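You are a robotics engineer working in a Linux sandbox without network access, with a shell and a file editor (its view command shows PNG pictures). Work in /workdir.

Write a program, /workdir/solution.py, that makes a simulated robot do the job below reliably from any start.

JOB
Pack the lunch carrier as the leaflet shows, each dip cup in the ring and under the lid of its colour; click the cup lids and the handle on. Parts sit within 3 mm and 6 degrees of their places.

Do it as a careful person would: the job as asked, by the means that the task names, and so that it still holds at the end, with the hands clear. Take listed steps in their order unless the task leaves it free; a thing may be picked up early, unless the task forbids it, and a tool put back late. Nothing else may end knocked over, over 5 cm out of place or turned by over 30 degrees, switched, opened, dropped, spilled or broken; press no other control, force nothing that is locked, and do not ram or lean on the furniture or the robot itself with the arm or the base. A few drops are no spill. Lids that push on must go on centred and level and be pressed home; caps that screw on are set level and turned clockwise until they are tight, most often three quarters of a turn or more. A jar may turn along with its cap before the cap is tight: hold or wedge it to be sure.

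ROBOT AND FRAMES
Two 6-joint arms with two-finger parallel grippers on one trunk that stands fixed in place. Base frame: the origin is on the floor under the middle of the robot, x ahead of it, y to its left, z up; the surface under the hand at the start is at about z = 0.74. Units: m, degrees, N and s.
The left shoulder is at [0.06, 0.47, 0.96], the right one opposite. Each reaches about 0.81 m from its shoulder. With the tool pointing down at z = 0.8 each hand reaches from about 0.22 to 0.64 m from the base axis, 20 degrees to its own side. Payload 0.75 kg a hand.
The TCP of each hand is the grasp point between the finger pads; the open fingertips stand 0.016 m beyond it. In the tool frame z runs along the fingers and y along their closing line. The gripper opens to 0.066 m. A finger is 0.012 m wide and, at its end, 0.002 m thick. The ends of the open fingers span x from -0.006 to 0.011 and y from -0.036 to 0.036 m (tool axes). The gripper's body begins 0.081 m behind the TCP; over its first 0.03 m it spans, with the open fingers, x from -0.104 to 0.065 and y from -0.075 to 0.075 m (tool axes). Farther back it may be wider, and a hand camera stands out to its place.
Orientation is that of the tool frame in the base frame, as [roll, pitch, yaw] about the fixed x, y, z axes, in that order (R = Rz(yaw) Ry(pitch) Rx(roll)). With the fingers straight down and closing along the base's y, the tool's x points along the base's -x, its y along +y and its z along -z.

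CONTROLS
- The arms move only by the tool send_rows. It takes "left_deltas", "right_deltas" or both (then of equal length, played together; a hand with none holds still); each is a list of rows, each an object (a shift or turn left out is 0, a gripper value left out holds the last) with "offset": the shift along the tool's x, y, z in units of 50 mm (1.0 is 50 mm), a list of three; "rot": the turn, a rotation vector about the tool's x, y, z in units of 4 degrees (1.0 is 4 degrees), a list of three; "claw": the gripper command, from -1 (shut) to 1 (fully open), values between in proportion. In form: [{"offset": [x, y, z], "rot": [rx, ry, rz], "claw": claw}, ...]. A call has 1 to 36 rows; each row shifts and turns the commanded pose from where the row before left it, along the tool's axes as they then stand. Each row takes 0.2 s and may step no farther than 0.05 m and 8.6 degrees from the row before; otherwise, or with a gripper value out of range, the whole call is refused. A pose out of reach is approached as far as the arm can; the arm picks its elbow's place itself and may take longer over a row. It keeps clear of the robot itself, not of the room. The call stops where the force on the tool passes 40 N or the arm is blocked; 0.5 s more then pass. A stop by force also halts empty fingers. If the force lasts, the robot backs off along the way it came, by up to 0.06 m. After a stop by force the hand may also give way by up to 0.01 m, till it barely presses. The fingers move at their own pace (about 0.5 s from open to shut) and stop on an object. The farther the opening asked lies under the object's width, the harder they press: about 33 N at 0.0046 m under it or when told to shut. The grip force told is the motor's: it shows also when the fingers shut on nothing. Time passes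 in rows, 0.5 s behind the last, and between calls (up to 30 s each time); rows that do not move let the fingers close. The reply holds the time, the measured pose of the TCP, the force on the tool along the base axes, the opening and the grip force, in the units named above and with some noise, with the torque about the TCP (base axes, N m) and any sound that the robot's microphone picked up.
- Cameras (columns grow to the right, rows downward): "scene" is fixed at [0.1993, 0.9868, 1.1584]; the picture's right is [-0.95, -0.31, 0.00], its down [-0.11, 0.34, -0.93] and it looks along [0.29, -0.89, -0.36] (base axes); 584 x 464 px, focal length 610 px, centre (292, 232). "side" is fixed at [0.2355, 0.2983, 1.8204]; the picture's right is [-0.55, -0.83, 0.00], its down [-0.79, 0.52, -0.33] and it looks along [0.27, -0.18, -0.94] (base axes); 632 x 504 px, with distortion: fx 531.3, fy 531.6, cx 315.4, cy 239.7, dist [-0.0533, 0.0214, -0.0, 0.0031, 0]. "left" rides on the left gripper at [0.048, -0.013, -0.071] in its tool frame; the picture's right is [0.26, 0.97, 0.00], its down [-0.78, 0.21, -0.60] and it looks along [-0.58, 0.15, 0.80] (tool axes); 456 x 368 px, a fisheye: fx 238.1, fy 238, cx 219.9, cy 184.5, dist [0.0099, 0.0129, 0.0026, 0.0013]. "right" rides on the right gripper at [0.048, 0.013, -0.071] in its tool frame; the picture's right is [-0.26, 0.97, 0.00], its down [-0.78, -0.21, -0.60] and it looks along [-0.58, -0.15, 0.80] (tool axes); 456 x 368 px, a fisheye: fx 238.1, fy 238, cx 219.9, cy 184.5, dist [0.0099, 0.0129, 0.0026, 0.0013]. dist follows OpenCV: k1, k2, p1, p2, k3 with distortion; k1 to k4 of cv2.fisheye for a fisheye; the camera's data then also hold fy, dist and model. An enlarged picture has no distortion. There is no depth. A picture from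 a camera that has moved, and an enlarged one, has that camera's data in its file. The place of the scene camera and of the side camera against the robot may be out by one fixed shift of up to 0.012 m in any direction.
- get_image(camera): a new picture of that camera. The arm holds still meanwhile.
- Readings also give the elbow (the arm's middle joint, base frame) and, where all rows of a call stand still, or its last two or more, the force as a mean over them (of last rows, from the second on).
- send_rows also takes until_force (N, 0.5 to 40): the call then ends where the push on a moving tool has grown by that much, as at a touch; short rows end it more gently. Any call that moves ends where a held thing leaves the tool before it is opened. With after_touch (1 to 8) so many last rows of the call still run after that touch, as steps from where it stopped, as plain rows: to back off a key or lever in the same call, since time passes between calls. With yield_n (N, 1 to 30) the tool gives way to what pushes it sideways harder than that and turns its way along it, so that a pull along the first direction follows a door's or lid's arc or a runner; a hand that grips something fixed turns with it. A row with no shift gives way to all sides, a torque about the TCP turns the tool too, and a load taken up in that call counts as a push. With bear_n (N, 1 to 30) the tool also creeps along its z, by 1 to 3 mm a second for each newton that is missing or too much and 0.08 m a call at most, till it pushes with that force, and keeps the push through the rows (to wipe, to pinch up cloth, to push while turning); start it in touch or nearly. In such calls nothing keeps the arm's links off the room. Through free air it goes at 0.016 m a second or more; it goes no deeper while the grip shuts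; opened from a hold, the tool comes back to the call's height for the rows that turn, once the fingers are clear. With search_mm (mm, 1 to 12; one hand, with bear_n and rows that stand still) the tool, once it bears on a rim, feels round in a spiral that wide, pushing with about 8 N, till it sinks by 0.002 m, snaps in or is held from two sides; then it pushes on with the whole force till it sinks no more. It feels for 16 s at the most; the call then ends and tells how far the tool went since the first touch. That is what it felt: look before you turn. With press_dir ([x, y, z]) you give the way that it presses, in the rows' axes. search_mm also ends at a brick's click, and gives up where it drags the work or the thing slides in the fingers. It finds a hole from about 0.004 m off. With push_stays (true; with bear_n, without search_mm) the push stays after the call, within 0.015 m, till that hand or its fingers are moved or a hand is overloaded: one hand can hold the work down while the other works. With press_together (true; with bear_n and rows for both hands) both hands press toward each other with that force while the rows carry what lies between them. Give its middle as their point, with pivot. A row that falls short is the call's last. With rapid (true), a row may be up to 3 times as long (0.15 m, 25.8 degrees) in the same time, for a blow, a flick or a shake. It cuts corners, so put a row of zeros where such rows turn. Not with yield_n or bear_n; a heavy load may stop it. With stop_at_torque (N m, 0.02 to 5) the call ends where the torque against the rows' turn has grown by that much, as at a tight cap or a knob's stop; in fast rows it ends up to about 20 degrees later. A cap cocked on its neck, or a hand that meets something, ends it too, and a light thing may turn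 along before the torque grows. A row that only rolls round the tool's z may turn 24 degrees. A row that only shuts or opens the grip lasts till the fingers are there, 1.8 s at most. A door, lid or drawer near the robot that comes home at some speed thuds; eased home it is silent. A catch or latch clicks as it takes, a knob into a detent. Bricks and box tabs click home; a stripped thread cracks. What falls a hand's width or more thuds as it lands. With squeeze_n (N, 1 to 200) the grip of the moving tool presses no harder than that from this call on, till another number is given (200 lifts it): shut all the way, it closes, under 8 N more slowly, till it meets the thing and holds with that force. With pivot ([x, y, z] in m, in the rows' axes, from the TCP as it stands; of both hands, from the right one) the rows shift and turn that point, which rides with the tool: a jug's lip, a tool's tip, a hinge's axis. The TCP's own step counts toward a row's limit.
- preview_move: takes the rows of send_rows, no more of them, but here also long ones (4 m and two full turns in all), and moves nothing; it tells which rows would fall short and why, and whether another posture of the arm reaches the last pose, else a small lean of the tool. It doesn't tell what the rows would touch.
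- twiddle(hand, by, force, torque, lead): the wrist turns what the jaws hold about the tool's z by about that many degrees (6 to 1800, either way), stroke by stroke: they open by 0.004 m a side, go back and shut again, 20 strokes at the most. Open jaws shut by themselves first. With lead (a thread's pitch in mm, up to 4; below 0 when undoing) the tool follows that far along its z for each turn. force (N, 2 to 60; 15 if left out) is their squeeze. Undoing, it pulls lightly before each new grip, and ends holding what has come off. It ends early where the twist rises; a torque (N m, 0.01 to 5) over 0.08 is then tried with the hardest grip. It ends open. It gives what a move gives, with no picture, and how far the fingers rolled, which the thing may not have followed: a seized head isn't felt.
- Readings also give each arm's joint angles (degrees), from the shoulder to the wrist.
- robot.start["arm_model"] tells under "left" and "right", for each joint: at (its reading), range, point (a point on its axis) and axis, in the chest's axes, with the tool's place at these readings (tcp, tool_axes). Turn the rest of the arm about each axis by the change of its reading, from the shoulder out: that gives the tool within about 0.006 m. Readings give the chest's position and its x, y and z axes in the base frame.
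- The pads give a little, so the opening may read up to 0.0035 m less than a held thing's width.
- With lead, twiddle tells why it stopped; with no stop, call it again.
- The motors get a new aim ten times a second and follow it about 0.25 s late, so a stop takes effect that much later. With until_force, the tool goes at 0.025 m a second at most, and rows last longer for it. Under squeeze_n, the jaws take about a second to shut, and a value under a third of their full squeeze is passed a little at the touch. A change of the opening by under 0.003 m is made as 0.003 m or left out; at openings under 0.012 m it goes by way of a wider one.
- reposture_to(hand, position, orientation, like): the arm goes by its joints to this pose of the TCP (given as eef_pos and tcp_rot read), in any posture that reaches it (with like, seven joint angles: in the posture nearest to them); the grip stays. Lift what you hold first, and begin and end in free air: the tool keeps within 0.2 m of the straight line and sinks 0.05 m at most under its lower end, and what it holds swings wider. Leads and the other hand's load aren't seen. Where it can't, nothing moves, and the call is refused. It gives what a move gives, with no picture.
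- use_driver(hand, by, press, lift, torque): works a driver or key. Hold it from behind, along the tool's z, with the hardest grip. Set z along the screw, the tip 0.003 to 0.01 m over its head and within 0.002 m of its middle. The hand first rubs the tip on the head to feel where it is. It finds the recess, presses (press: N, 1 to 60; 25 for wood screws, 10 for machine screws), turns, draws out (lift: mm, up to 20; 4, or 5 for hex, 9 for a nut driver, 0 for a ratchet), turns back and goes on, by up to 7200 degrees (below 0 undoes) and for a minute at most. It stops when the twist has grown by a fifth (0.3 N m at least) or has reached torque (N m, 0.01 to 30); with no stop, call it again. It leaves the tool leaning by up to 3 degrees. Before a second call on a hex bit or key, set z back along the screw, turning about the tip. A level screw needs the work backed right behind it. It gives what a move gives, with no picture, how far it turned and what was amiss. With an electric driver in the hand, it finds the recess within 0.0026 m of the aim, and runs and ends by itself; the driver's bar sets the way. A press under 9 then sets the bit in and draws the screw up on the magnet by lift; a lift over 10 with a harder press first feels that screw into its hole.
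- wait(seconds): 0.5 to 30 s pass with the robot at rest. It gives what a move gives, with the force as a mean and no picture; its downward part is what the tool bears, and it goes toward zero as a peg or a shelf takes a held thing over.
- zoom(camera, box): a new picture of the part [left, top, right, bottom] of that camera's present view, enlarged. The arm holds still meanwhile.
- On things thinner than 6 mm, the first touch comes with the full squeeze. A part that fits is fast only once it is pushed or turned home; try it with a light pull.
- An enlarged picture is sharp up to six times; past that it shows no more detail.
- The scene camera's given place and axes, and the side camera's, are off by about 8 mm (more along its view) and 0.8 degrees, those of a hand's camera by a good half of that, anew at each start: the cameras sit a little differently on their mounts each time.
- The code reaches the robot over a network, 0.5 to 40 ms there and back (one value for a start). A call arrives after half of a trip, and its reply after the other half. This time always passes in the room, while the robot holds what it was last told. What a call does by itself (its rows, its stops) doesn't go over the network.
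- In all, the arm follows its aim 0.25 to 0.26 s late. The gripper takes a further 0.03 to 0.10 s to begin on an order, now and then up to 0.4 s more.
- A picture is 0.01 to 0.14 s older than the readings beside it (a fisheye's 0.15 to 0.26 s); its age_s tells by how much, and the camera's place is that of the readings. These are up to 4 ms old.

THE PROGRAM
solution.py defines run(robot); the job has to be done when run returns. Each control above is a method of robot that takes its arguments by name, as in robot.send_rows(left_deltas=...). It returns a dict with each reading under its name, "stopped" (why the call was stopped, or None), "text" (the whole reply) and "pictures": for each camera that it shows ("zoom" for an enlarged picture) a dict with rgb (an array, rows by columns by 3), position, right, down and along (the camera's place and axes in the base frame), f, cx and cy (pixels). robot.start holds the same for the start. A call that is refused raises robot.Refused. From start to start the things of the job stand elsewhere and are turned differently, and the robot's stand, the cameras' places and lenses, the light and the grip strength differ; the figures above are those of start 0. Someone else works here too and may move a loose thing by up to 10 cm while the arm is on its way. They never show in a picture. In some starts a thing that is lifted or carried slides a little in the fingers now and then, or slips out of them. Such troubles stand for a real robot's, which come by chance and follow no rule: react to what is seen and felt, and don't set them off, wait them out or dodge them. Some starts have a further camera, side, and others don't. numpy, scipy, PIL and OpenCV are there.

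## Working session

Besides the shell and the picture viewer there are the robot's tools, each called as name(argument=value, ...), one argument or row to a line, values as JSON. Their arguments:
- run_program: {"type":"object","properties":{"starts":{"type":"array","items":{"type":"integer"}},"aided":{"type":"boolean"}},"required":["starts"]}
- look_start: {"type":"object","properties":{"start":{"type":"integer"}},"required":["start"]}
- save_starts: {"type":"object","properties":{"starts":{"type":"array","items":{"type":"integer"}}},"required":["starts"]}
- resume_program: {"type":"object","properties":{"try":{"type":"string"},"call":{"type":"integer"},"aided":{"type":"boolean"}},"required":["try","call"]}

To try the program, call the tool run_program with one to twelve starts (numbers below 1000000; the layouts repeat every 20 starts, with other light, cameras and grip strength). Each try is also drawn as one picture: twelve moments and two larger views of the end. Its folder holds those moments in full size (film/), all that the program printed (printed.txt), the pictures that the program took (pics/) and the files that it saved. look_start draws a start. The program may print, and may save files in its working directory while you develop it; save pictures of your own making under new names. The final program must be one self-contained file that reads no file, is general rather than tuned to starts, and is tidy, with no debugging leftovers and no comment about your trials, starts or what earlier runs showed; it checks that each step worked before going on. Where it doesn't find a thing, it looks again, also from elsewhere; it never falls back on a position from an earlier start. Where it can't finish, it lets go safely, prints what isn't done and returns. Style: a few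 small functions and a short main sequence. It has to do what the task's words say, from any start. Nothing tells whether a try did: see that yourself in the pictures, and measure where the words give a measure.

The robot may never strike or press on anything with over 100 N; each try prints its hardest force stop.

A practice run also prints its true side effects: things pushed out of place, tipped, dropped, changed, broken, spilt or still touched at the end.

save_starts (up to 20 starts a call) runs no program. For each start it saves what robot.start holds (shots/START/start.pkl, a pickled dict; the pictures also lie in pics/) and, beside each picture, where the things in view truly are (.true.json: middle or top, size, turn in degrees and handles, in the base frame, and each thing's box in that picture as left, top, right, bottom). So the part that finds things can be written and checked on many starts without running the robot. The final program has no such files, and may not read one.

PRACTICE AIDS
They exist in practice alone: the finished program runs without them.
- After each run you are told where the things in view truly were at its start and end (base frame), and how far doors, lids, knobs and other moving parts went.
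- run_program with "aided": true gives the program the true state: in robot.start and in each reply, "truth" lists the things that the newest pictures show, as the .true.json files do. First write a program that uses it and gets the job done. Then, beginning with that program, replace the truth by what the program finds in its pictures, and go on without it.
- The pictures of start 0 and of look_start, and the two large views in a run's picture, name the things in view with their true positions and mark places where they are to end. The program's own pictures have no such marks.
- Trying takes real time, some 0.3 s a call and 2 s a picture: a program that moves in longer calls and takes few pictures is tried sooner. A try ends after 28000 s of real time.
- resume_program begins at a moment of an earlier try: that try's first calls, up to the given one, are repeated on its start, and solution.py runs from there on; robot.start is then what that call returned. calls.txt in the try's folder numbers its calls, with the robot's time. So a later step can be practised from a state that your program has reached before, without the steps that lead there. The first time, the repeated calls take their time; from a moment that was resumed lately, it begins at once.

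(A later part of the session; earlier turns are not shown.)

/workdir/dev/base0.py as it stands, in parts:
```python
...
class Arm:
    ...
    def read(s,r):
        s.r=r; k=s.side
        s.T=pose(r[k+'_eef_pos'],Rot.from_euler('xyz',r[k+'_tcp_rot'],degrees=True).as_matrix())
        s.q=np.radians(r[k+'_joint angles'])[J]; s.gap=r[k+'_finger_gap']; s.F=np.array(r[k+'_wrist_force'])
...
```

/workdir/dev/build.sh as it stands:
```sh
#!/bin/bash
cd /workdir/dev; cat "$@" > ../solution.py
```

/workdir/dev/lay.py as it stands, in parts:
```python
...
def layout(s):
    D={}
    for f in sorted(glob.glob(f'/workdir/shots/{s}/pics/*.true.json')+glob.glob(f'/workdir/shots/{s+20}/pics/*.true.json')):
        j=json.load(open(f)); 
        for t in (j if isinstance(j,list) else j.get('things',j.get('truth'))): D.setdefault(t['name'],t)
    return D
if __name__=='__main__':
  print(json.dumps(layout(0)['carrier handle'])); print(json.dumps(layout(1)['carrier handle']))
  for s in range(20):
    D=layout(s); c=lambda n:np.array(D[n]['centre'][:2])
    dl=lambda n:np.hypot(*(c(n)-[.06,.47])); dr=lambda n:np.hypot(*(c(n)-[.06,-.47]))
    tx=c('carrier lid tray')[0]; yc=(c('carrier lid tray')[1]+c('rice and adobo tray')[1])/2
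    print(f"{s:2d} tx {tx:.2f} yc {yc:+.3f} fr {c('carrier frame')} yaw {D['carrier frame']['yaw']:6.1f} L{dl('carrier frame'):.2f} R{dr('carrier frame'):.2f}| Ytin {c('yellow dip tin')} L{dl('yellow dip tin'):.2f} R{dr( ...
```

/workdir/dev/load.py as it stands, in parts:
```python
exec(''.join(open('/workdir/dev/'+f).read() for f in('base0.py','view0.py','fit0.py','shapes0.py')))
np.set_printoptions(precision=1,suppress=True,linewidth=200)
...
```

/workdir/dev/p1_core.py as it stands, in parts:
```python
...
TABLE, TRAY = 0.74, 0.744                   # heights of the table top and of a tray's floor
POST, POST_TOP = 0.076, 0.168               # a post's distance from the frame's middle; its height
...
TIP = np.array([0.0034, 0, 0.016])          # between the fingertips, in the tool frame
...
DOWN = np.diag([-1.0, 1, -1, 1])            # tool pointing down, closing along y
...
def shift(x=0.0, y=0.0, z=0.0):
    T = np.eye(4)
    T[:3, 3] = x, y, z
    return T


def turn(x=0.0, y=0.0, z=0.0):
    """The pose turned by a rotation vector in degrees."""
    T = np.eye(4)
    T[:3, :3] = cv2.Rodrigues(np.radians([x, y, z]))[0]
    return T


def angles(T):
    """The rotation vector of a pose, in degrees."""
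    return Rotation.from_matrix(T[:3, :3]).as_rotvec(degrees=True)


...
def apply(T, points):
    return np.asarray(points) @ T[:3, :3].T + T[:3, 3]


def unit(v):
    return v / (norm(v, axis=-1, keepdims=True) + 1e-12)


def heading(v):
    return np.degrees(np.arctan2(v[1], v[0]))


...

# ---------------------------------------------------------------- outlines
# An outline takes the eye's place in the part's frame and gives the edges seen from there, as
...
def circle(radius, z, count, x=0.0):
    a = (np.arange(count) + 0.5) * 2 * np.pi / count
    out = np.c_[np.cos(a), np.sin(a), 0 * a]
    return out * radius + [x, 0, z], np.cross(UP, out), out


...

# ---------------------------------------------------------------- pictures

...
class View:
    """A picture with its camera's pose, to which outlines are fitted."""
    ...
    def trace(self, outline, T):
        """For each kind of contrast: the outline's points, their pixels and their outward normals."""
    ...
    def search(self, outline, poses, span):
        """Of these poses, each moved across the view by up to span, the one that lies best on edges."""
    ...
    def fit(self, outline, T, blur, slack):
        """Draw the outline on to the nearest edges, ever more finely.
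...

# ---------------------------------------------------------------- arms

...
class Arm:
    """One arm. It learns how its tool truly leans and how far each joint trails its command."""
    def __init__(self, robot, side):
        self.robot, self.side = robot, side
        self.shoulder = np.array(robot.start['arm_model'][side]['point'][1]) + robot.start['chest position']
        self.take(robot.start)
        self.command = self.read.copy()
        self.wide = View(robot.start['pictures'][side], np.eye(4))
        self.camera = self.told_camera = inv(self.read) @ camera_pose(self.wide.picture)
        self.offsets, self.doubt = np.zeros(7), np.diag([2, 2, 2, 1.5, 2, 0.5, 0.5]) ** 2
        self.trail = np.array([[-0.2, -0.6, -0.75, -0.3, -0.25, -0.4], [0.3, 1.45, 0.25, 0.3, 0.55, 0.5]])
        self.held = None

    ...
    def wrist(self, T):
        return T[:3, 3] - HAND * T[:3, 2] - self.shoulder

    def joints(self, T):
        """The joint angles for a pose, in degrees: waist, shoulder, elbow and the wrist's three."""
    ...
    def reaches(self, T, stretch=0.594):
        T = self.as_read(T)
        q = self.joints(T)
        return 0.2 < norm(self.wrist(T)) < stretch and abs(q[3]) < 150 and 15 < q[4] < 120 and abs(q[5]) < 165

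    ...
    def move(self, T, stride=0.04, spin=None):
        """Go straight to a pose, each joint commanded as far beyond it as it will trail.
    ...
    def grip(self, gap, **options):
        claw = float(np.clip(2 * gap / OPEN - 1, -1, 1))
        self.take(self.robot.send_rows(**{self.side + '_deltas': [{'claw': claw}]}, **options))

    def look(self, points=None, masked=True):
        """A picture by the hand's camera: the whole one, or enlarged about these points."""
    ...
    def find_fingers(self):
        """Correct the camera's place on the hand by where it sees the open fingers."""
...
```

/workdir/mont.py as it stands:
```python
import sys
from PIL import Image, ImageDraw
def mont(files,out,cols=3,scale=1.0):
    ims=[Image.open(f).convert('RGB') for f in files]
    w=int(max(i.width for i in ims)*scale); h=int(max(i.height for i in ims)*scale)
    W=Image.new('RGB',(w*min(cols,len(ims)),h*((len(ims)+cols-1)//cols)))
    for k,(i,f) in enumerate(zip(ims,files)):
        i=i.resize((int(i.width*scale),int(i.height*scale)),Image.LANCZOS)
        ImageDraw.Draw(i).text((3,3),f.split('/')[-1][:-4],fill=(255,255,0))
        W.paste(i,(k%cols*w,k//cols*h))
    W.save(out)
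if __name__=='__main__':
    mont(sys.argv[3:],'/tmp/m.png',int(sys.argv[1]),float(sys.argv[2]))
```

```bash
cd /workdir; python - <<'E'
import re
s=open('dev/lay.py').read()
s=s.replace("c=lambda n:np.array(D[n]['centre'][:2])","c=lambda n:np.array(D[n]['centre'][:2]) if n in D else np.array([np.nan]*2)")
s=s.replace("yc=(c('carrier lid tray')[1]+c('rice and adobo tray')[1])/2","yc=np.nanmean([c('carrier lid tray')[1]+.285,c('rice and adobo tray')[1]-.285])")
s=s.replace("    return D\n","    return D\nclass DD(dict):\n    def __missing__(s,k): return {'yaw':np.nan}\n").replace("D=layout(s);","D=DD(layout(s));")
open('dev/lay.py','w').write(s)
E
python dev/lay.py
```

```text
{"name": "carrier handle", "centre": [0.475, -0.24, 0.775], "size": [0.17, 0.019, 0.062], "yaw": 0.0, "tilt": 0, "foot_top_z": [0.744, 0.805], "box": [-39, 29, 25, 131]}
{"name": "carrier handle", "centre": [0.339, -0.294, 0.755], "size": [0.17, 0.019, 0.062], "yaw": 118.0, "tilt": 91, "foot_top_z": [0.743, 0.767], "box": [-31, 7, 40, 79]}
 0 tx 0.53 yc +0.145 fr [0.491 0.145] yaw -113.0 L0.54 R0.75| Ytin [ 0.433 -0.064] L0.65 R0.55 y   90| lid L0.77 R0.66 | hd R0.47 y    0| B 0.39 y -90 Rd 0.55 y -90| 0.60 0.51 0.35 0.41 0.66 0.56
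 1 tx 0.43 yc +0.095 fr [0.486 0.112] yaw   -5.0 L0.56 R0.72| Ytin [ 0.333 -0.108] L0.64 R0.45 y  -84| lid L0.74 R0.57 | hd R0.33 y  118| B 0.29 y -90 Rd 0.45 y -90| 0.54 0.45 0.31 0.38 0.53 0.38
 2 tx 0.53 yc +0.145 fr [0.455 0.142] yaw -116.0 L0.51 R0.73| Ytin [ 0.45  -0.095] L0.69 R0.54 y  -90| lid L0.78 R0.67 | hd R0.47 y    0| B 0.37 y 166 Rd 0.55 y -90| 0.67 0.52 0.36 0.46 0.63 0.58
 3 tx 0.43 yc +0.095 fr [0.397 0.097] yaw  -55.0 L0.50 R0.66| Ytin [ 0.335 -0.166] L0.69 R0.41 y   87| lid L0.74 R0.59 | hd R0.36 y    0| B 0.29 y -90 Rd 0.45 y -90| 0.53 0.45 0.30 0.38 0.54 0.39
 4 tx 0.48 yc +0.095 fr [0.405 0.12 ] yaw   -7.0 L0.49 R0.68| Ytin [ 0.421 -0.105] L0.68 R0.51 y   94| lid L0.77 R0.63 | hd R0.38 y  137| B 0.34 y  -2 Rd 0.50 y -90| 0.55 0.49 0.39 0.44 0.58 0.47
 5 tx 0.53 yc +0.095 fr [0.465 0.112] yaw   12.0 L0.54 R0.71| Ytin [ 0.427 -0.116] L0.69 R0.51 y   65| lid L0.82 R0.64 | hd R0.45 y    0| B 0.39 y -90 Rd 0.55 y -90| 0.61 0.54 0.40 0.47 0.62 0.57
 6 tx 0.43 yc -0.005 fr [0.48 0.03] yaw  -11.0 L0.61 R0.65| Ytin [ 0.35  -0.245] L0.77 R0.37 y  -90| lid L0.84 R0.51 | hd R0.33 y    0| B 0.32 y -90 Rd 0.47 y -90| 0.58 0.50 0.36 0.44 0.51 0.43
 7 tx 0.48 yc +0.095 fr [0.471 0.096] yaw  -12.0 L0.56 R0.70| Ytin [ 0.4   -0.145] L0.70 R0.47 y  -90| lid L0.79 R0.60 | hd R0.35 y   -6| B 0.34 y -90 Rd 0.50 y -90| 0.56 0.49 0.35 0.44 0.58 0.54
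 8 tx 0.43 yc +0.145 fr [0.441 0.147] yaw -108.0 L0.50 R0.73| Ytin [ 0.35  -0.095] L0.64 R0.47 y  -90| lid L0.72 R0.59 | hd R0.39 y    0| B 0.29 y -90 Rd 0.47 y   1| 0.54 0.43 0.25 0.32 0.56 0.52
 9 tx 0.48 yc +0.145 fr [0.495 0.129] yaw -177.0 L0.55 R0.74| Ytin [ 0.4   -0.095] L0.66 R0.51 y  -90| lid L0.75 R0.63 | hd R0.43 y    0| B 0.34 y -90 Rd 0.50 y -90| 0.51 0.48 0.33 0.41 0.60 0.54
10 tx 0.48 yc +0.195 fr [0.482 0.206] yaw  161.0 L0.50 R0.80| Ytin [ 0.4   -0.045] L0.62 R0.54 y  -90| lid L0.71 R0.66 | hd R0.46 y    0| B 0.35 y -90 Rd 0.50 y -90| 0.56 0.46 0.29 0.40 0.60 0.56
11 tx 0.43 yc +0.195 fr [0.434 0.233] yaw   -3.0 L0.44 R0.80| Ytin [ 0.35  -0.045] L0.59 R0.51 y  -90| lid L0.68 R0.62 | hd R0.42 y    0| B 0.30 y -90 Rd 0.45 y -90| 0.46 0.41 0.26 0.36 0.60 0.43
12 tx 0.53 yc +0.045 fr [0.576 0.058] yaw  -19.0 L0.66 R0.74| Ytin [ 0.45  -0.195] L0.77 R0.48 y  -90| lid L0.87 R0.59 | hd R0.43 y    0| B 0.40 y -90 Rd 0.56 y -90| 0.63 0.56 0.43 0.52 0.61 0.55
13 tx 0.48 yc +0.145 fr [0.437 0.11 ] yaw    0.0 L0.52 R0.69| Ytin [ 0.4   -0.095] L0.66 R0.51 y  -90| lid L0.75 R0.63 | hd R0.39 y  180| B 0.34 y -90 Rd 0.50 y -90| 0.58 0.43 0.34 0.40 0.61 0.54
14 tx 0.48 yc +0.148 fr [0.512 0.129] yaw   17.0 L0.57 R0.75| Ytin [ 0.4   -0.095] L0.66 R0.51 y  -90| lid L0.75 R0.63 | hd R0.43 y -170| B 0.30 y  69 Rd 0.50 y-179| 0.54 0.45 0.31 0.37 0.61 0.54
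15 tx 0.43 yc +0.095 fr [0.409 0.072] yaw   16.0 L0.53 R0.64| Ytin [ 0.35  -0.145] L0.68 R0.44 y  -90| lid L0.76 R0.56 | hd R0.36 y  110| B 0.29 y -90 Rd 0.45 y -90| 0.52 0.45 0.33 0.38 0.53 0.45
16 tx 0.53 yc +0.095 fr [0.455 0.089] yaw  102.0 L0.55 R0.68| Ytin [ 0.45  -0.145] L0.73 R0.51 y  -90| lid L0.82 R0.64 | hd R0.45 y    0| B 0.39 y -90 Rd 0.55 y -90| 0.63 0.54 0.41 0.47 0.61 0.50
17 tx 0.43 yc +0.095 fr [0.502 0.078] yaw   87.0 L0.59 R0.70| Ytin [ 0.35  -0.145] L0.68 R0.44 y  -90| lid L0.76 R0.56 | hd R0.36 y    0| B 0.29 y -90 Rd 0.45 y -90| 0.54 0.44 0.33 0.40 0.55 0.49
18 tx 0.43 yc +0.045 fr [0.371 0.036] yaw   81.0 L0.53 R0.59| Ytin [ 0.35  -0.195] L0.73 R0.40 y  -90| lid L0.79 R0.52 | hd R0.29 y -136| B 0.30 y -90 Rd 0.46 y -90| 0.57 0.47 0.36 0.41 0.52 0.47
19 tx 0.43 yc +0.195 fr [0.463 0.194] yaw  142.0 L0.49 R0.78| Ytin [ 0.35  -0.045] L0.59 R0.51 y  -90| lid L0.68 R0.62 | hd R0.42 y  175| B 0.30 y -90 Rd 0.45 y -90| 0.50 0.41 0.24 0.34 0.56 0.56
```

```bash
cd /workdir; cat > dev/e4.py <<'E'
import pickle
def truth(arm,name):
    for t in arm.reply.get('truth',[]):
        if t['name']==name: return t
def tp(t): return shift(*t['centre'][:2],t['foot_top_z'][0])@turn(z=t['yaw'])
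def show(a,tag,*names):
    print(tag,'tcp',a.read[:3,3]*1e3,'gap',a.gap,'grip',a.reply[a.side+'_gripper_force'],'F',a.force,a.reply['stopped'],[l for l in a.reply['text'].split('\n') if 'sound' in l.lower()])
    for n in names:
        t=truth(a,n)
        if t: print('   ',n,t['centre'],t['yaw'],t['tilt'],t['foot_top_z'])
def run(robot):
    np.set_printoptions(precision=1,suppress=True,linewidth=200)
    L,R=Arm(robot,'left'),Arm(robot,'right')
    T0={t['name']:t for t in robot.start['truth']}
    F=tp(T0['carrier frame']); B=tp(T0['blue rice tin'])
    print(L.find_fingers(),R.find_fingers())
    def best(c): return min([g for g in c if L.reaches(g)],key=lambda g:abs(L.joints(g)[5])+100*norm(L.wrist(g)))
    g=best([F@turn(z=a)@shift(POST,0,0.14)@turn(z=b)@DOWN@shift(*-TIP) for a in(0,180) for b in(90,-90)])
    L.move(shift(z=.07)@g); L.move(shift(z=.07)@g);L.move(g); L.look(); show(L,'at post','carrier frame')
    L.grip(0); show(L,'gripped','carrier frame'); L.look()
    held=inv(g)@F
    L.move(shift(z=.02)@g); L.look(); show(L,'lifted','carrier frame')
    goal=shift(0.405,0.105,TABLE)@turn(z=heading([.345,.575])+90)
    goal=min([goal,goal@turn(z=180)],key=lambda G:norm(angles(G@inv(F))))
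    print('turn',angles(goal@inv(F)))
    L.move(shift(z=.02)@goal@inv(held)); L.look(); show(L,'moved','carrier frame')
    L.move(shift(z=-.001)@goal@inv(held)); L.look(); show(L,'down','carrier frame')
    L.grip(.03); L.move(shift(z=.08)@L.pose); L.look(); show(L,'left','carrier frame')
    F=tp(truth(L,'carrier frame'))
    cands=[(B@turn(z=a)@shift(0,.063,0.028)@turn(z=b)@DOWN@shift(*-TIP),a,b) for a in(0,180) for b in (0,180)]
    for g,a,b in cands: print(a,b,L.joints(g),[ (L.joints(shift(z=.15)@F@turn(z=c)@inv(B)@g)[5].round(),L.reaches(shift(z=.15)@F@turn(z=c)@inv(B)@g)) for c in(0,180)])
    g,c=min([(g,c) for g,a,b in cands for c in(0,180) if L.reaches(g) and L.reaches(shift(z=.15)@F@turn(z=c)@inv(B)@g)],key=lambda gc:abs(L.joints(gc[0])[5])+abs(L.joints(F@turn(z=gc[1])@inv(B)@gc[0])[5]))
    L.move(shift(z=.2)@g); L.grip(.025); L.move(shift(z=.05)@g); L.move(shift(z=.05)@g); L.look(); L.move(g); L.look(); show(L,'at tin','blue rice tin')
    L.grip(0); L.look(); show(L,'gripped','blue rice tin')
    held=inv(g)@B
    L.move(shift(z=.03)@g,.01); L.look(); show(L,'lifted','blue rice tin')
    L.move(shift(z=.2)@g); L.look(); show(L,'lifted','blue rice tin')
    G=F@turn(z=c)@inv(held)
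    L.move(shift(z=.2)@G); L.look(); show(L,'over','blue rice tin','carrier frame')
    L.move(shift(z=.15)@G); L.look(); show(L,'over','blue rice tin','carrier frame')
    robot.zoom(camera='scene',box=[200,50,450,330])
    R.move(shift(0.33,-0.13,1.08)@turn(z=60)@DOWN); R.look(); show(R,'obs','blue rice tin','carrier frame')
    R.look(apply(F,[[x,y,z] for x in(-.1,.1) for y in(-.07,.07) for z in (0,.22)]))
    robot.wait(seconds=10); L.look(); show(L,'waited','blue rice tin')
    L.move(shift(z=.2)@G); L.move(shift(z=.2)@g); L.move(g); L.grip(.025); L.move(shift(z=.2)@g); L.look(); show(L,'back','blue rice tin')
E
dev/build.sh p1_core.py e4.py
```

```text
(no output)
```

run_program(
  starts=[0],
  aided=true,
)

```text
start 0: the program ran to its end; ended at 60 s after 46 calls; force stops 0; side effects: none; picture: runs/008_start0/film.png
truly, at the start (base frame, m): carrier frame middle [0.491, 0.145, 0.824], turned -113.0 degrees; blue rice tin middle [0.45, 0.48, 0.769], turned -90.0 degrees; red adobo tin middle [0.61, 0.48, 0.769], turned -90.0 degrees; yellow dip tin middle [0.433, -0.064, 0.769], turned 90.0 degrees; red dip cup middle [0.631, 0.297, 0.757], turned 140.0 degrees; yellow dip cup middle [0.386, 0.337, 0.757], turned 89.0 degrees; green dip cup middle [0.558, 0.357, 0.757], turned 140.0 degrees; carrier lid middle [0.595, -0.09, 0.759], turned 1.0 degrees; red cup lid middle [0.453, 0.353, 0.749], turned 71.0 degrees; yellow cup lid middle [0.6, -0.322, 0.745], turned 6.0 degrees; green cup lid middle [0.673, -0.237, 0.749], turned -16.0 degrees; carrier handle middle [0.475, -0.24, 0.775], turned 0.0 degrees; carrier lid tray middle [0.53, -0.14, 0.748], turned -90.0 degrees; rice and adobo tray middle [0.53, 0.43, 0.746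], turned -90.0 degrees
truly, at the end (base frame, m): carrier frame middle [0.401, 0.101, 0.824], turned -31.0 degrees; blue rice tin middle [0.449, 0.479, 0.769], turned -92.0 degrees; red adobo tin middle [0.61, 0.48, 0.769], turned -90.0 degrees; yellow dip tin middle [0.433, -0.064, 0.769], turned 90.0 degrees; red dip cup middle [0.631, 0.297, 0.757], turned 140.0 degrees; yellow dip cup middle [0.386, 0.337, 0.757], turned 89.0 degrees; green dip cup middle [0.558, 0.357, 0.757], turned 140.0 degrees; carrier lid middle [0.595, -0.09, 0.759], turned 1.0 degrees; red cup lid middle [0.453, 0.353, 0.749], turned 71.0 degrees; yellow cup lid middle [0.6, -0.322, 0.745], turned 6.0 degrees; green cup lid middle [0.673, -0.237, 0.749], turned -16.0 degrees; carrier handle middle [0.475, -0.24, 0.775], turned 0.0 degrees; rice and adobo tray middle [0.53, 0.43, 0.746], turned -90.0 degrees; carrier lid tray middle [0.53, -0.14, 0.748], turned -90.0 degrees
145, 0.824] -113.0 1 [0.74, 0.909]
lifted tcp [524.2 214.9 912.8] gap 0.0056 grip 33.7 F [ -6.5   3.4 -10.6] None []
    carrier frame [0.492, 0.146, 0.839] -113.0 3 [0.751, 0.928]
turn [ 0.  0. 82.]
moved tcp [342.5 147.8 912.7] gap 0.0056 grip 32.8 F [ 11.3 -11.8  -5.3] None []
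    carrier frame [0.405, 0.101, 0.842] -31.0 1 [0.755, 0.928]
down tcp [339.6 147.8 895.7] gap 0.0056 grip 32.9 F [ 1.6 -1.8  1.2] None []
    carrier frame [0.402, 0.101, 0.825] -31.0 1 [0.739, 0.911]
left tcp [340.  147.3 978.6] gap 0.0295 grip 0.1 F [-1.4  1.5 -8.2] None []
    carrier frame [0.401, 0.101, 0.824] -31.0 0 [0.74, 0.908]
0 0 [ 0.8 44.6 83.  -0.  51.5 90.8] [(np.float64(-9.0), np.True_), (np.float64(157.0), np.True_)]
0 180 [  1.7  44.5  83.    0.   51.6 -88.3] [(np.float64(171.0), np.False_), (np.float64(-23.0), np.True_)]
180 0 [  2.3  61.2 114.4   0.   36.8 -87.7] [(np.float64(157.0), np.True_), (np.float64(-9.0), np.True_)]
180 180 [  1.2  61.3 114.4  -0.   36.8  91.2] [(np.float64(-23.0), np.True_), (np.float64(171.0), np.False_)]
at tin tcp [384.5 480.7 788.5] gap 0.0245 grip 0.0 F [ 3.8 -0.2  5. ] None []
    blue rice tin [0.45, 0.48, 0.769] -90.0 0 [0.744, 0.794]
gripped tcp [384.4 481.  787.5] gap 0.0028 grip 33.3 F [ 0.6 -0.9  7.7] None []
    blue rice tin [0.448, 0.478, 0.769] -92.0 0 [0.744, 0.795]
lifted tcp [384.9 482.7 817.1] gap 0.0028 grip 33.1 F [ -2.6   0.3 -11.8] None []
    blue rice tin [0.448, 0.481, 0.799] -91.0 1 [0.773, 0.825]
lifted tcp [382.7 485.5 987.8] gap 0.0028 grip 32.8 F [  0.   -0.4 -11.2] None []
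    blue rice tin [0.446, 0.484, 0.97] -92.0 1 [0.943, 0.996]
over tcp [440.1 155.2 982.4] gap 0.0028 grip 33.2 F [-14.3  13.1  -8.4] None []
    blue rice tin [0.406, 0.098, 0.96] 148.0 3 [0.93, 0.991]
    carrier frame [0.401, 0.101, 0.824] -31.0 0 [0.74, 0.908]
over tcp [437.7 155.4 933.5] gap 0.0028 grip 32.9 F [ 2.6 -2.8  2.2] None []
    blue rice tin [0.403, 0.099, 0.912] 147.0 3 [0.883, 0.941]
    carrier frame [0.401, 0.101, 0.824] -31.0 0 [0.74, 0.908]
obs tcp [ 330.4 -131.8 1083. ] gap 0.066 grip 0.1 F [ 0.8  2.7 -4.2] None []
    blue rice tin [0.403, 0.1, 0.911] 147.0 3 [0.881, 0.94]
    carrier frame [0.401, 0.101, 0.824] -31.0 0 [0.74, 0.908]
waited tcp [437.  156.2 929.5] gap 0.0028 grip 32.9 F [ 2.6 -2.8  2.2] None []
    blue rice tin [0.403, 0.099, 0.912] 147.0 3 [0.883, 0.941]
back tcp [384.9 485.  991.6] gap 0.0248 grip 0.0 F [-0.7  0.  -7.9] None []
    blue rice tin [0.449, 0.479, 0.769] -92.0 0 [0.744, 0.794]
```

```bash
cd /workdir; head -20 runs/008_start0/printed.txt; ls runs/008_start0/pics/*.png; tail -30 runs/008_start0/calls.txt | cut -c1-200
```

```text
True True
at post tcp [523.5 214.4 895.6] gap 0.066 grip 0.1 F [ 5.8 -3.8  3.5] None []
    carrier frame [0.491, 0.145, 0.824] -113.0 0 [0.74, 0.908]
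gripped tcp [523.6 215.2 894.9] gap 0.0053 grip 32.9 F [-4.9  2.5  0.1] None []
    carrier frame [0.491, 0.145, 0.824] -113.0 1 [0.74, 0.909]
lifted tcp [524.2 214.9 912.8] gap 0.0056 grip 33.7 F [ -6.5   3.4 -10.6] None []
    carrier frame [0.492, 0.146, 0.839] -113.0 3 [0.751, 0.928]
turn [ 0.  0. 82.]
moved tcp [342.5 147.8 912.7] gap 0.0056 grip 32.8 F [ 11.3 -11.8  -5.3] None []
    carrier frame [0.405, 0.101, 0.842] -31.0 1 [0.755, 0.928]
down tcp [339.6 147.8 895.7] gap 0.0056 grip 32.9 F [ 1.6 -1.8  1.2] None []
    carrier frame [0.402, 0.101, 0.825] -31.0 1 [0.739, 0.911]
left tcp [340.  147.3 978.6] gap 0.0295 grip 0.1 F [-1.4  1.5 -8.2] None []
    carrier frame [0.401, 0.101, 0.824] -31.0 0 [0.74, 0.908]
0 0 [ 0.8 44.6 83.  -0.  51.5 90.8] [(np.float64(-9.0), np.True_), (np.float64(157.0), np.True_)]
0 180 [  1.7  44.5  83.    0.   51.6 -88.3] [(np.float64(171.0), np.False_), (np.float64(-23.0), np.True_)]
180 0 [  2.3  61.2 114.4   0.   36.8 -87.7] [(np.float64(157.0), np.True_), (np.float64(-9.0), np.True_)]
180 180 [  1.2  61.3 114.4  -0.   36.8  91.2] [(np.float64(-23.0), np.True_), (np.float64(171.0), np.False_)]
at tin tcp [384.5 480.7 788.5] gap 0.0245 grip 0.0 F [ 3.8 -0.2  5. ] None []
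    blue rice tin [0.45, 0.48, 0.769] -90.0 0 [0.744, 0.794]
runs/008_start0/pics/000_left.png
runs/008_start0/pics/000_right.png
runs/008_start0/pics/000_scene.png
runs/008_start0/pics/000_side.png
runs/008_start0/pics/001_zoom.png
runs/008_start0/pics/002_zoom.png
runs/008_start0/pics/006_left.png
runs/008_start0/pics/009_left.png
runs/008_start0/pics/011_left.png
runs/008_start0/pics/013_left.png
runs/008_start0/pics/016_left.png
runs/008_start0/pics/019_left.png
runs/008_start0/pics/025_left.png
runs/008_start0/pics/027_left.png
runs/008_start0/pics/030_left.png
runs/008_start0/pics/032_left.png
runs/008_start0/pics/034_left.png
runs/008_start0/pics/037_left.png
runs/008_start0/pics/039_left.png
runs/008_start0/pics/040_zoom.png
runs/008_start0/pics/042_right.png
runs/008_start0/pics/043_zoom.png
runs/008_start0/pics/046_left.png
runs/008_start0/pics/054_left.png
17 15.1 s get_image
18 18.3 s send_rows
19 19.3 s send_rows
20 21.0 s send_rows
21 21.9 s send_rows
22 22.0 s get_image
23 23.1 s send_rows
24 23.1 s get_image
25 24.1 s send_rows
26 24.1 s get_image
27 25.7 s send_rows
28 25.7 s get_image
29 27.7 s send_rows
30 27.7 s get_image
31 33.1 s send_rows
32 33.1 s get_image
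33 34.3 s send_rows
34 34.3 s get_image
35 34.3 s zoom
36 37.5 s send_rows
37 37.5 s get_image
38 37.6 s zoom
39 48.1 s wait
40 48.2 s get_image
41 49.3 s send_rows
42 54.7 s send_rows
43 56.8 s send_rows
44 58.2 s send_rows
45 60.4 s send_rows
46 60.4 s get_image
```

View /workdir/runs/008_start0/film.png

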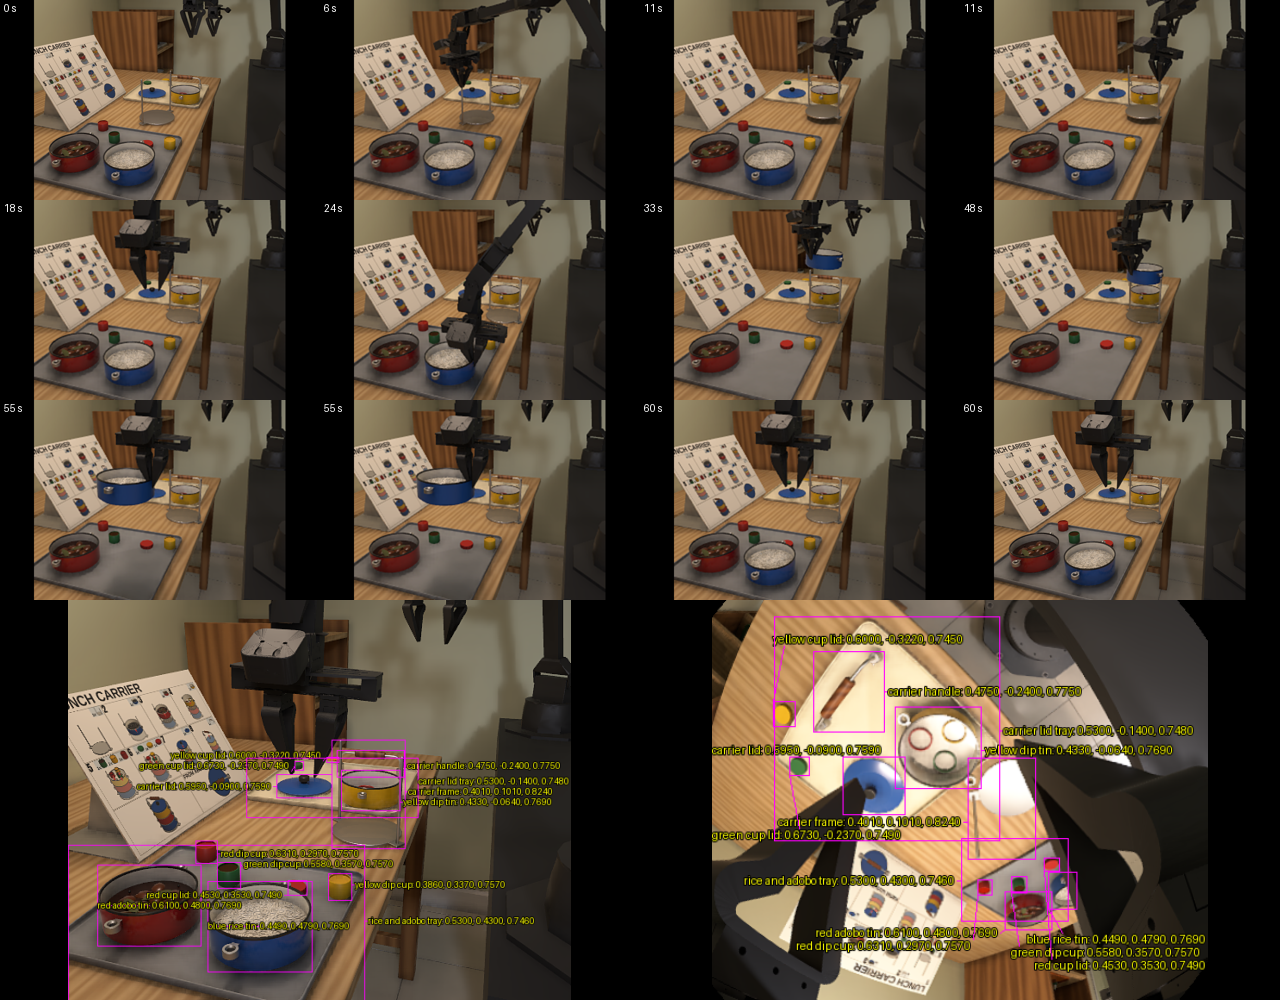

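```bash
cd /workdir/runs/008_start0/pics; python ../../../mont.py 3 1.0 006_left.png 027_left.png 039_left.png 040_zoom.png 042_right.png 043_zoom.png
```

```text
(no output)
```

View /tmp/m.png

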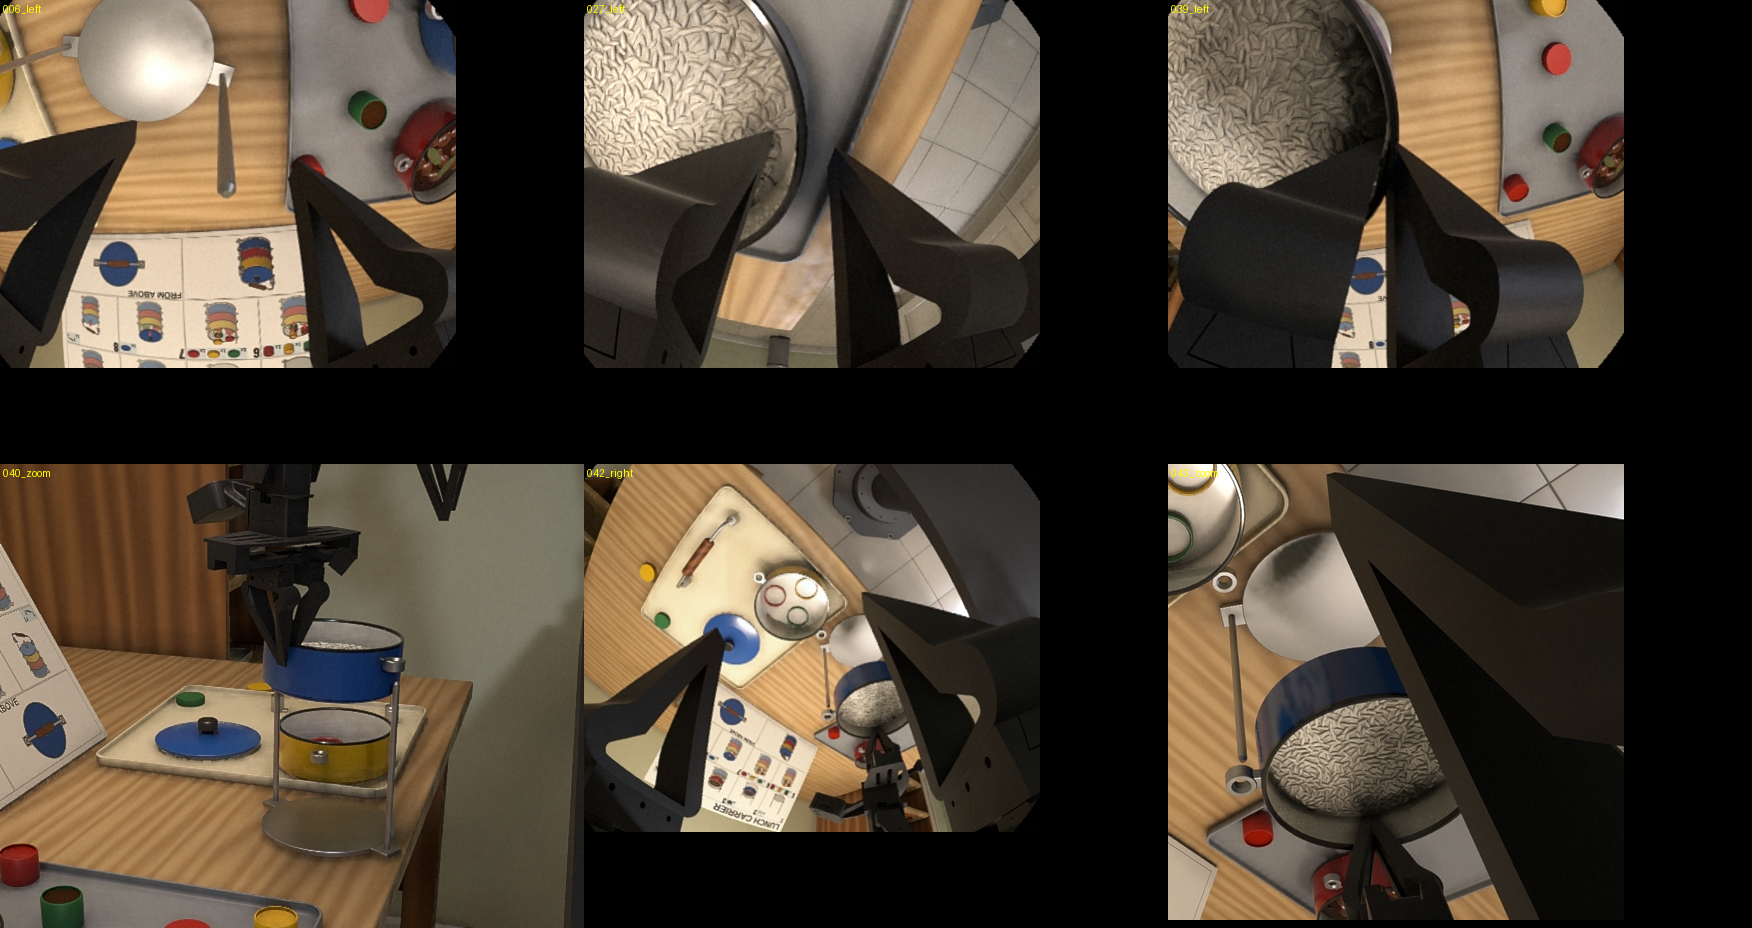

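```bash
cd /workdir
cat > dev/tl.py <<'E'
import json,glob,pickle,sys,time
from PIL import Image
def load(*files):
    exec(''.join(open('/workdir/dev/'+f).read() for f in files),globals())
    np.set_printoptions(precision=1,suppress=True,linewidth=200)
def picfile(f):
    p=json.load(open(f[:-4]+'.json')); p['rgb']=np.array(Image.open(f).convert('RGB')); return p
def draw(view,items,scale=1,text=''):
    im=cv2.resize(np.ascontiguousarray(view.picture['rgb']),None,fx=scale,fy=scale,interpolation=cv2.INTER_CUBIC)
    f=cv2.resize(view.free,None,fx=scale,fy=scale); im[f==0]=im[f==0]//2+np.uint8([0,0,60])
    for o,T,c in items:
        for k,_,px,n in view.trace(o,T):
            for p in px:
                if abs(p).max()<3000: cv2.circle(im,tuple(int(v) for v in np.round(((p+.5)*scale-.5)*16)),16,c,-1,cv2.LINE_AA,4)
    for i,l in enumerate(text.split('\n')): cv2.putText(im,l,(3,14+14*i),0,.45,(255,255,0),1,cv2.LINE_AA)
    return im
def sheet(ims,cols,out='/tmp/m.png',scale=1):
    h=max(i.shape[0] for i in ims); w=max(i.shape[1] for i in ims)
    W=np.zeros((h*((len(ims)+cols-1)//cols),w*min(cols,len(ims)),3),np.uint8)
    for k,i in enumerate(ims): W[k//cols*h:k//cols*h+i.shape[0],k%cols*w:k%cols*w+i.shape[1]]=i
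    if scale!=1: W=cv2.resize(W,None,fx=scale,fy=scale,interpolation=cv2.INTER_AREA)
    Image.fromarray(W).save(out)
E
cat > /tmp/f.py <<'E'
exec(open('/workdir/dev/tl.py').read()); load('p1_core.py')
ims=[]
for s in (1,2,4,6,9,12,13,14,18,19):
    D=pickle.load(open(f'/workdir/runs/007_start{s}/data.pkl','rb'))
    for f,d in zip(sorted(glob.glob(f'/workdir/runs/007_start{s}/pics/*zoom.png')),(D[0],D[3])):
        v=View(picfile(f),d['told'])
        towards=unit(TIP-d['told'][:3,3])
        g,blur=v.search(fingers_outline,[shift(*k*towards) for k in np.arange(-0.012,0.013,0.002)],0.012)
        T,q,_=v.fit(fingers_outline,g,blur,(0.01,0.01,0.01,0.3,0.3,0.3))
        print(s,d['side'],g[:3,3]*1e3,T[:3,3]*1e3,round(q,2),round(blur,1),v.picture['rgb'].shape)
        ims.append(draw(v,[(fingers_outline,T,(0,255,0))],1,f"{s} {d['side']} {q:.2f}"))
sheet(ims,5,scale=.8)
E
python /tmp/f.py
```

```text
1 left [ 5.2 -1.9  1.7] [ 6.  -1.8  2.6] 0.82 3.1 (456, 456, 3)
1 right [ 0.7 -1.2  0.3] [ 1.2 -1.7  2.7] 0.74 2.6 (456, 456, 3)
2 left [-0.2 -5.2  0.8] [-0.8 -6.2  2.3] 0.86 3.1 (456, 456, 3)
2 right [ -0.1  -1.4 -12.6] [  1.   -1.3 -13.3] 0.71 2.6 (456, 456, 3)
4 left [-5.2 -0.9  8.8] [-4.8 -1.4  7.1] 0.84 3.1 (456, 456, 3)
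4 right [ 3.3 -1.9  1.9] [ 4.3 -2.8  1.7] 0.77 2.6 (456, 456, 3)
6 left [-4.3  0.3 -0.7] [-4.3  1.2  2.9] 0.63 3.1 (456, 456, 3)
6 right [-7.2 -2.1  9.2] [-7.2 -2.8  7.6] 0.86 2.7 (456, 456, 3)
9 left [ 1.8 -3.6 -0.5] [ 1.5 -3.4  1.3] 0.86 3.1 (456, 456, 3)
9 right [  6.    1.3 -10.2] [  6.8   0.9 -10.8] 0.68 2.7 (456, 456, 3)
12 left [-0.5  4.8  1.2] [-0.4  6.3  3.7] 0.68 3.1 (456, 456, 3)
12 right [ 8.2  6.1 -2.8] [ 7.3  6.6 -0.9] 0.84 2.7 (456, 456, 3)
13 left [-0.5 -2.4 -2.3] [-0.9 -2.8 -1.2] 0.85 3.1 (456, 456, 3)
13 right [  6.   -3.6 -11.2] [  7.2  -4.9 -12.3] 0.7 2.7 (456, 456, 3)
14 left [-2.2  2.8 -2.1] [-2.2  3.3 -2.3] 0.85 3.1 (456, 456, 3)
14 right [  1.3  -5.2 -12.3] [ 1.9 -5.9 -9.3] 0.61 2.7 (456, 456, 3)
18 left [-0.5  3.6 -1. ] [ 0.1  4.1 -1.8] 0.85 3.1 (456, 456, 3)
18 right [-1.  -1.5  1.5] [-0.6 -1.2  2.3] 0.76 2.6 (456, 456, 3)
19 left [-0.4  2.2  6.7] [0.2 3.2 7.6] 0.84 3.1 (456, 456, 3)
19 right [12.1 -1.  -6.2] [ 12.6  -1.4 -12.9] 0.74 2.7 (456, 456, 3)
```

View /tmp/m.png

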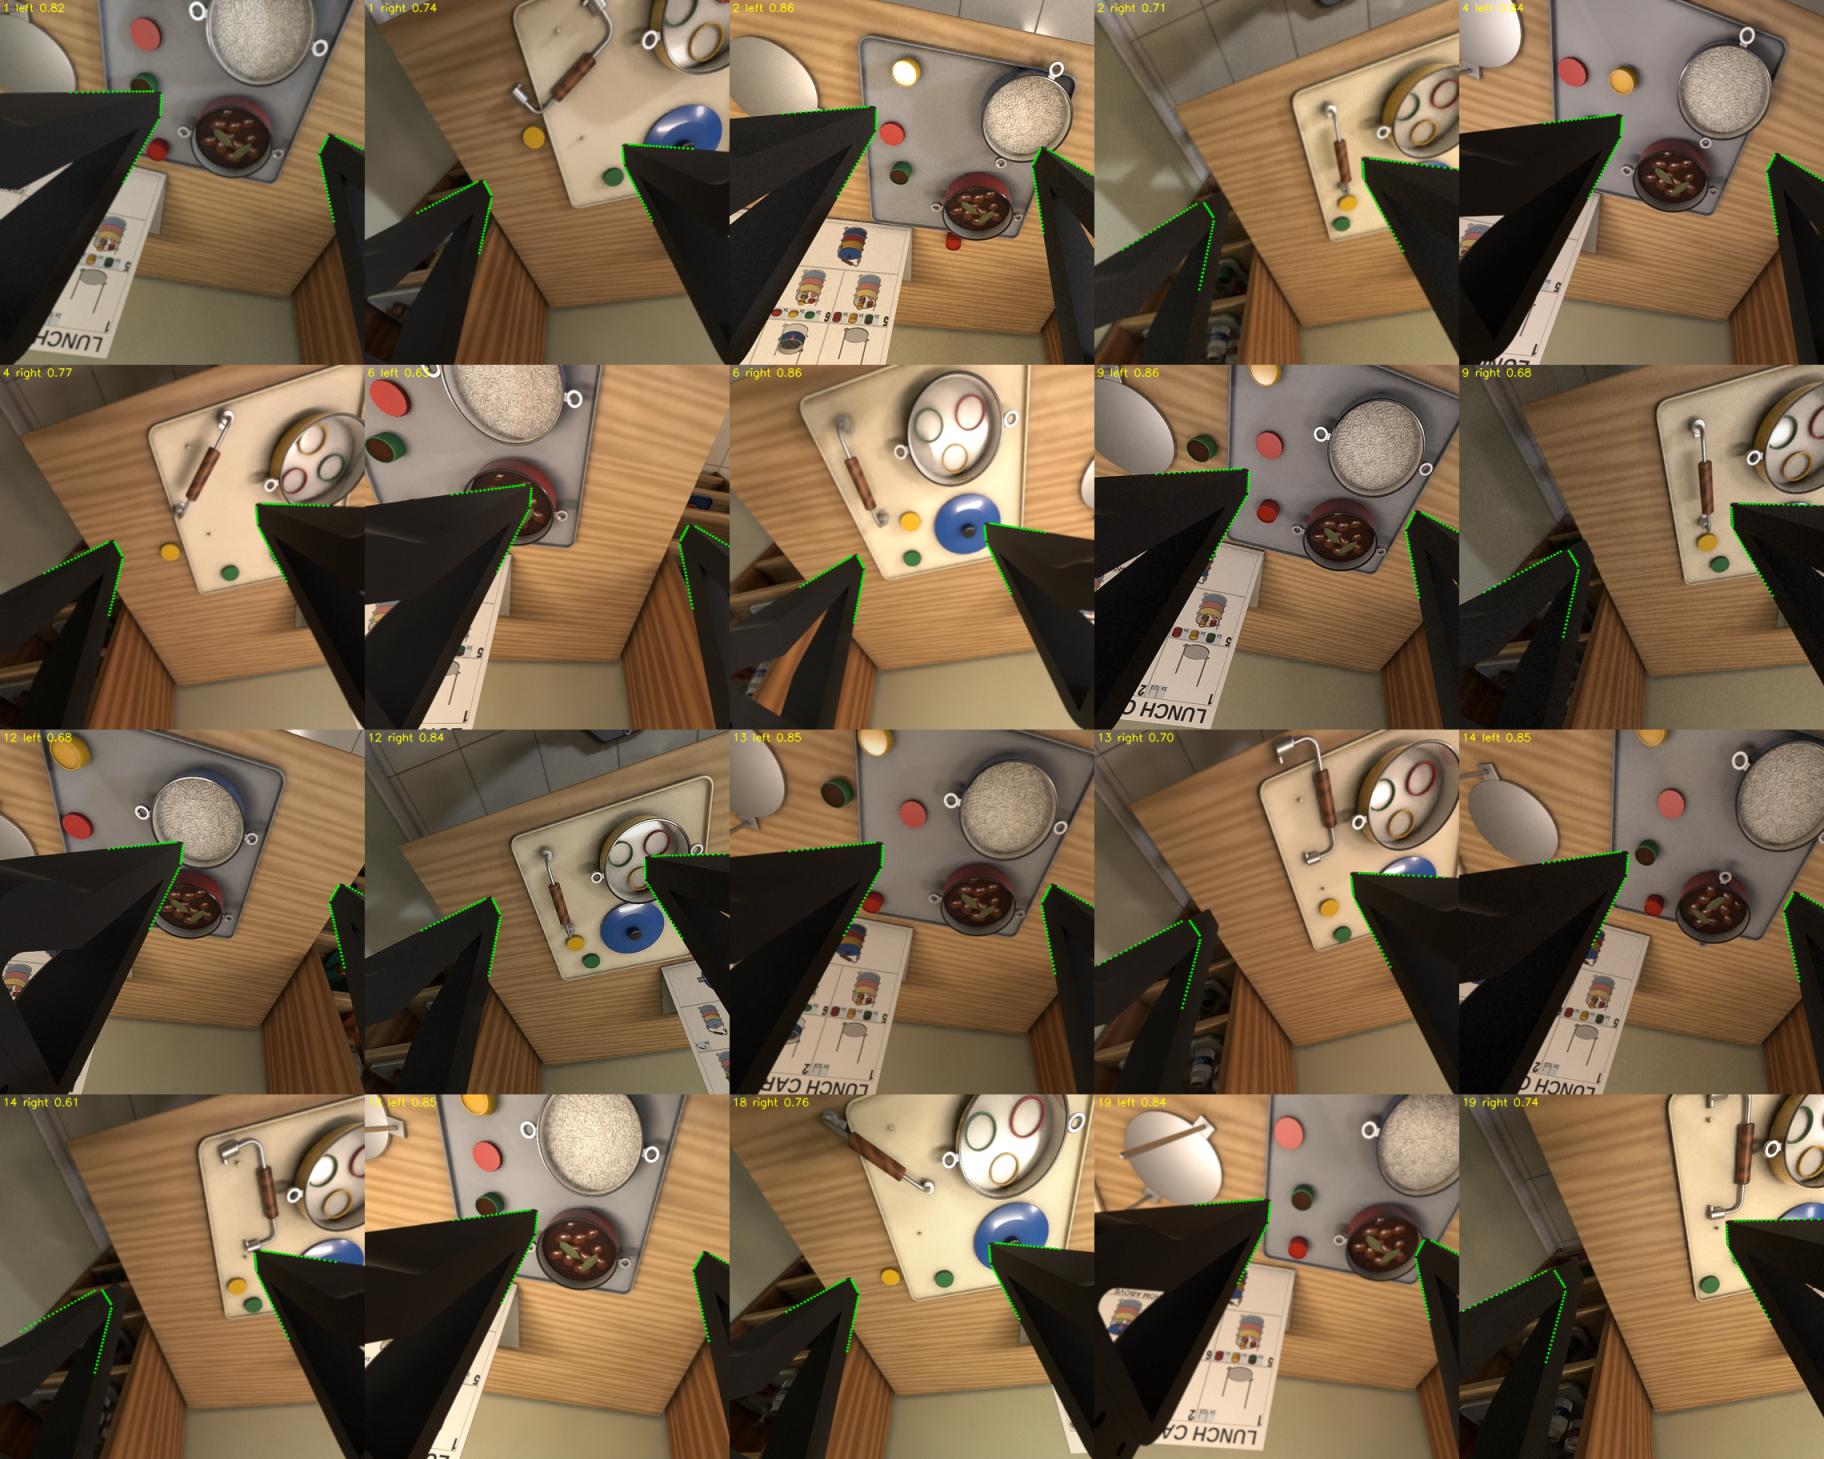

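```bash
cd /workdir; python - <<'E'
import pickle
s=pickle.load(open('shots/0/start.pkl','rb'))
print(s.keys()); print(s['arm_model']['left']['range']); print(s['arm_model']['right']['range'])
s=open('dev/p1_core.py').read()
a=s.index('# ---------------------------------------------------------------- outlines'); b=s.index('# ---------------------------------------------------------------- pictures'); c=s.index('# ---------------------------------------------------------------- arms')
open('dev/a_geom.py','w').write(s[:a]); open('dev/b_shapes.py','w').write(s[a:b]); open('dev/c_view.py','w').write(s[b:c]); open('dev/d_arm.py','w').write(s[c:])
D=pickle.load(open('runs/006_start3/data.pkl','rb'))
for i,d in enumerate(D['pics'] if isinstance(D,dict) else D): print(i,d['tag'],d['pic']['rgb'].shape,end='; ')
E
```

```text
dict_keys(['stopped', 'text', 't', 'left_eef_pos', 'left_tcp_rot', 'left_wrist_force', 'left_ft_torque', 'left_finger_gap', 'left_gripper_force', 'left_joint angles', 'left_elbow', 'right_eef_pos', 'right_tcp_rot', 'right_wrist_force', 'right_ft_torque', 'right_finger_gap', 'right_gripper_force', 'right_joint angles', 'right_elbow', 'chest position', 'chest axes', 'pictures', 'arm_model'])
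[[-175.0, 175.0], [-104.0, 70.0], [0.0, 0.0], [2.0, 178.0], [-175.0, 175.0], [-105.0, 126.0], [-175.0, 175.0]]
[[-175.0, 175.0], [-104.0, 70.0], [0.0, 0.0], [2.0, 178.0], [-175.0, 175.0], [-105.0, 126.0], [-175.0, 175.0]]
0 grip0_0.066 (368, 456, 3); 1 sgrip0_0.066 (464, 584, 3); 2 grip0_0.0 (368, 456, 3); 3 sgrip0_0.0 (464, 584, 3); 4 grip90_0.066 (368, 456, 3); 5 sgrip90_0.066 (464, 584, 3); 6 grip90_0.0 (368, 456, 3); 7 sgrip90_0.0 (464, 584, 3); 8 yellow dip tin0 (456, 456, 3); 9 yellow dip tin25 (456, 456, 3); 10 carrier lid0 (456, 456, 3); 11 carrier lid25 (456, 456, 3); 12 green cup lid0 (456, 456, 3); 13 green cup lid25 (456, 456, 3); 14 carrier handle0 (456, 456, 3); 15 carrier handle25 (456, 456, 3); 16 blue rice tin0 (456, 456, 3); 17 blue rice tin25 (456, 456, 3); 18 red adobo tin0 (456, 456, 3); 19 red adobo tin25 (456, 456, 3); 20 green dip cup0 (456, 456, 3); 21 green dip cup25 (456, 456, 3); 22 yellow dip cup0 (456, 456, 3); 23 yellow dip cup25 (456, 456, 3); 24 red cup lid0 (456, 456, 3); 25 red cup lid25 (456, 456, 3); 26 carrier frame0 (456, 456, 3); 27 carrier frame25 (456, 456, 3); 
```

```bash
cd /workdir; cat > /tmp/f.py <<'E'
exec(open('/workdir/dev/tl.py').read()); load('p1_core.py')
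D=pickle.load(open('runs/006_start3/data.pkl','rb')); D=D['pics'] if isinstance(D,dict) else D
sheet([D[i]['pic']['rgb'] for i in (8,9,11,13,15,21,23,25,27,17,19,26)],4,scale=1)
E
python /tmp/f.py
```

```text
(no output)
```

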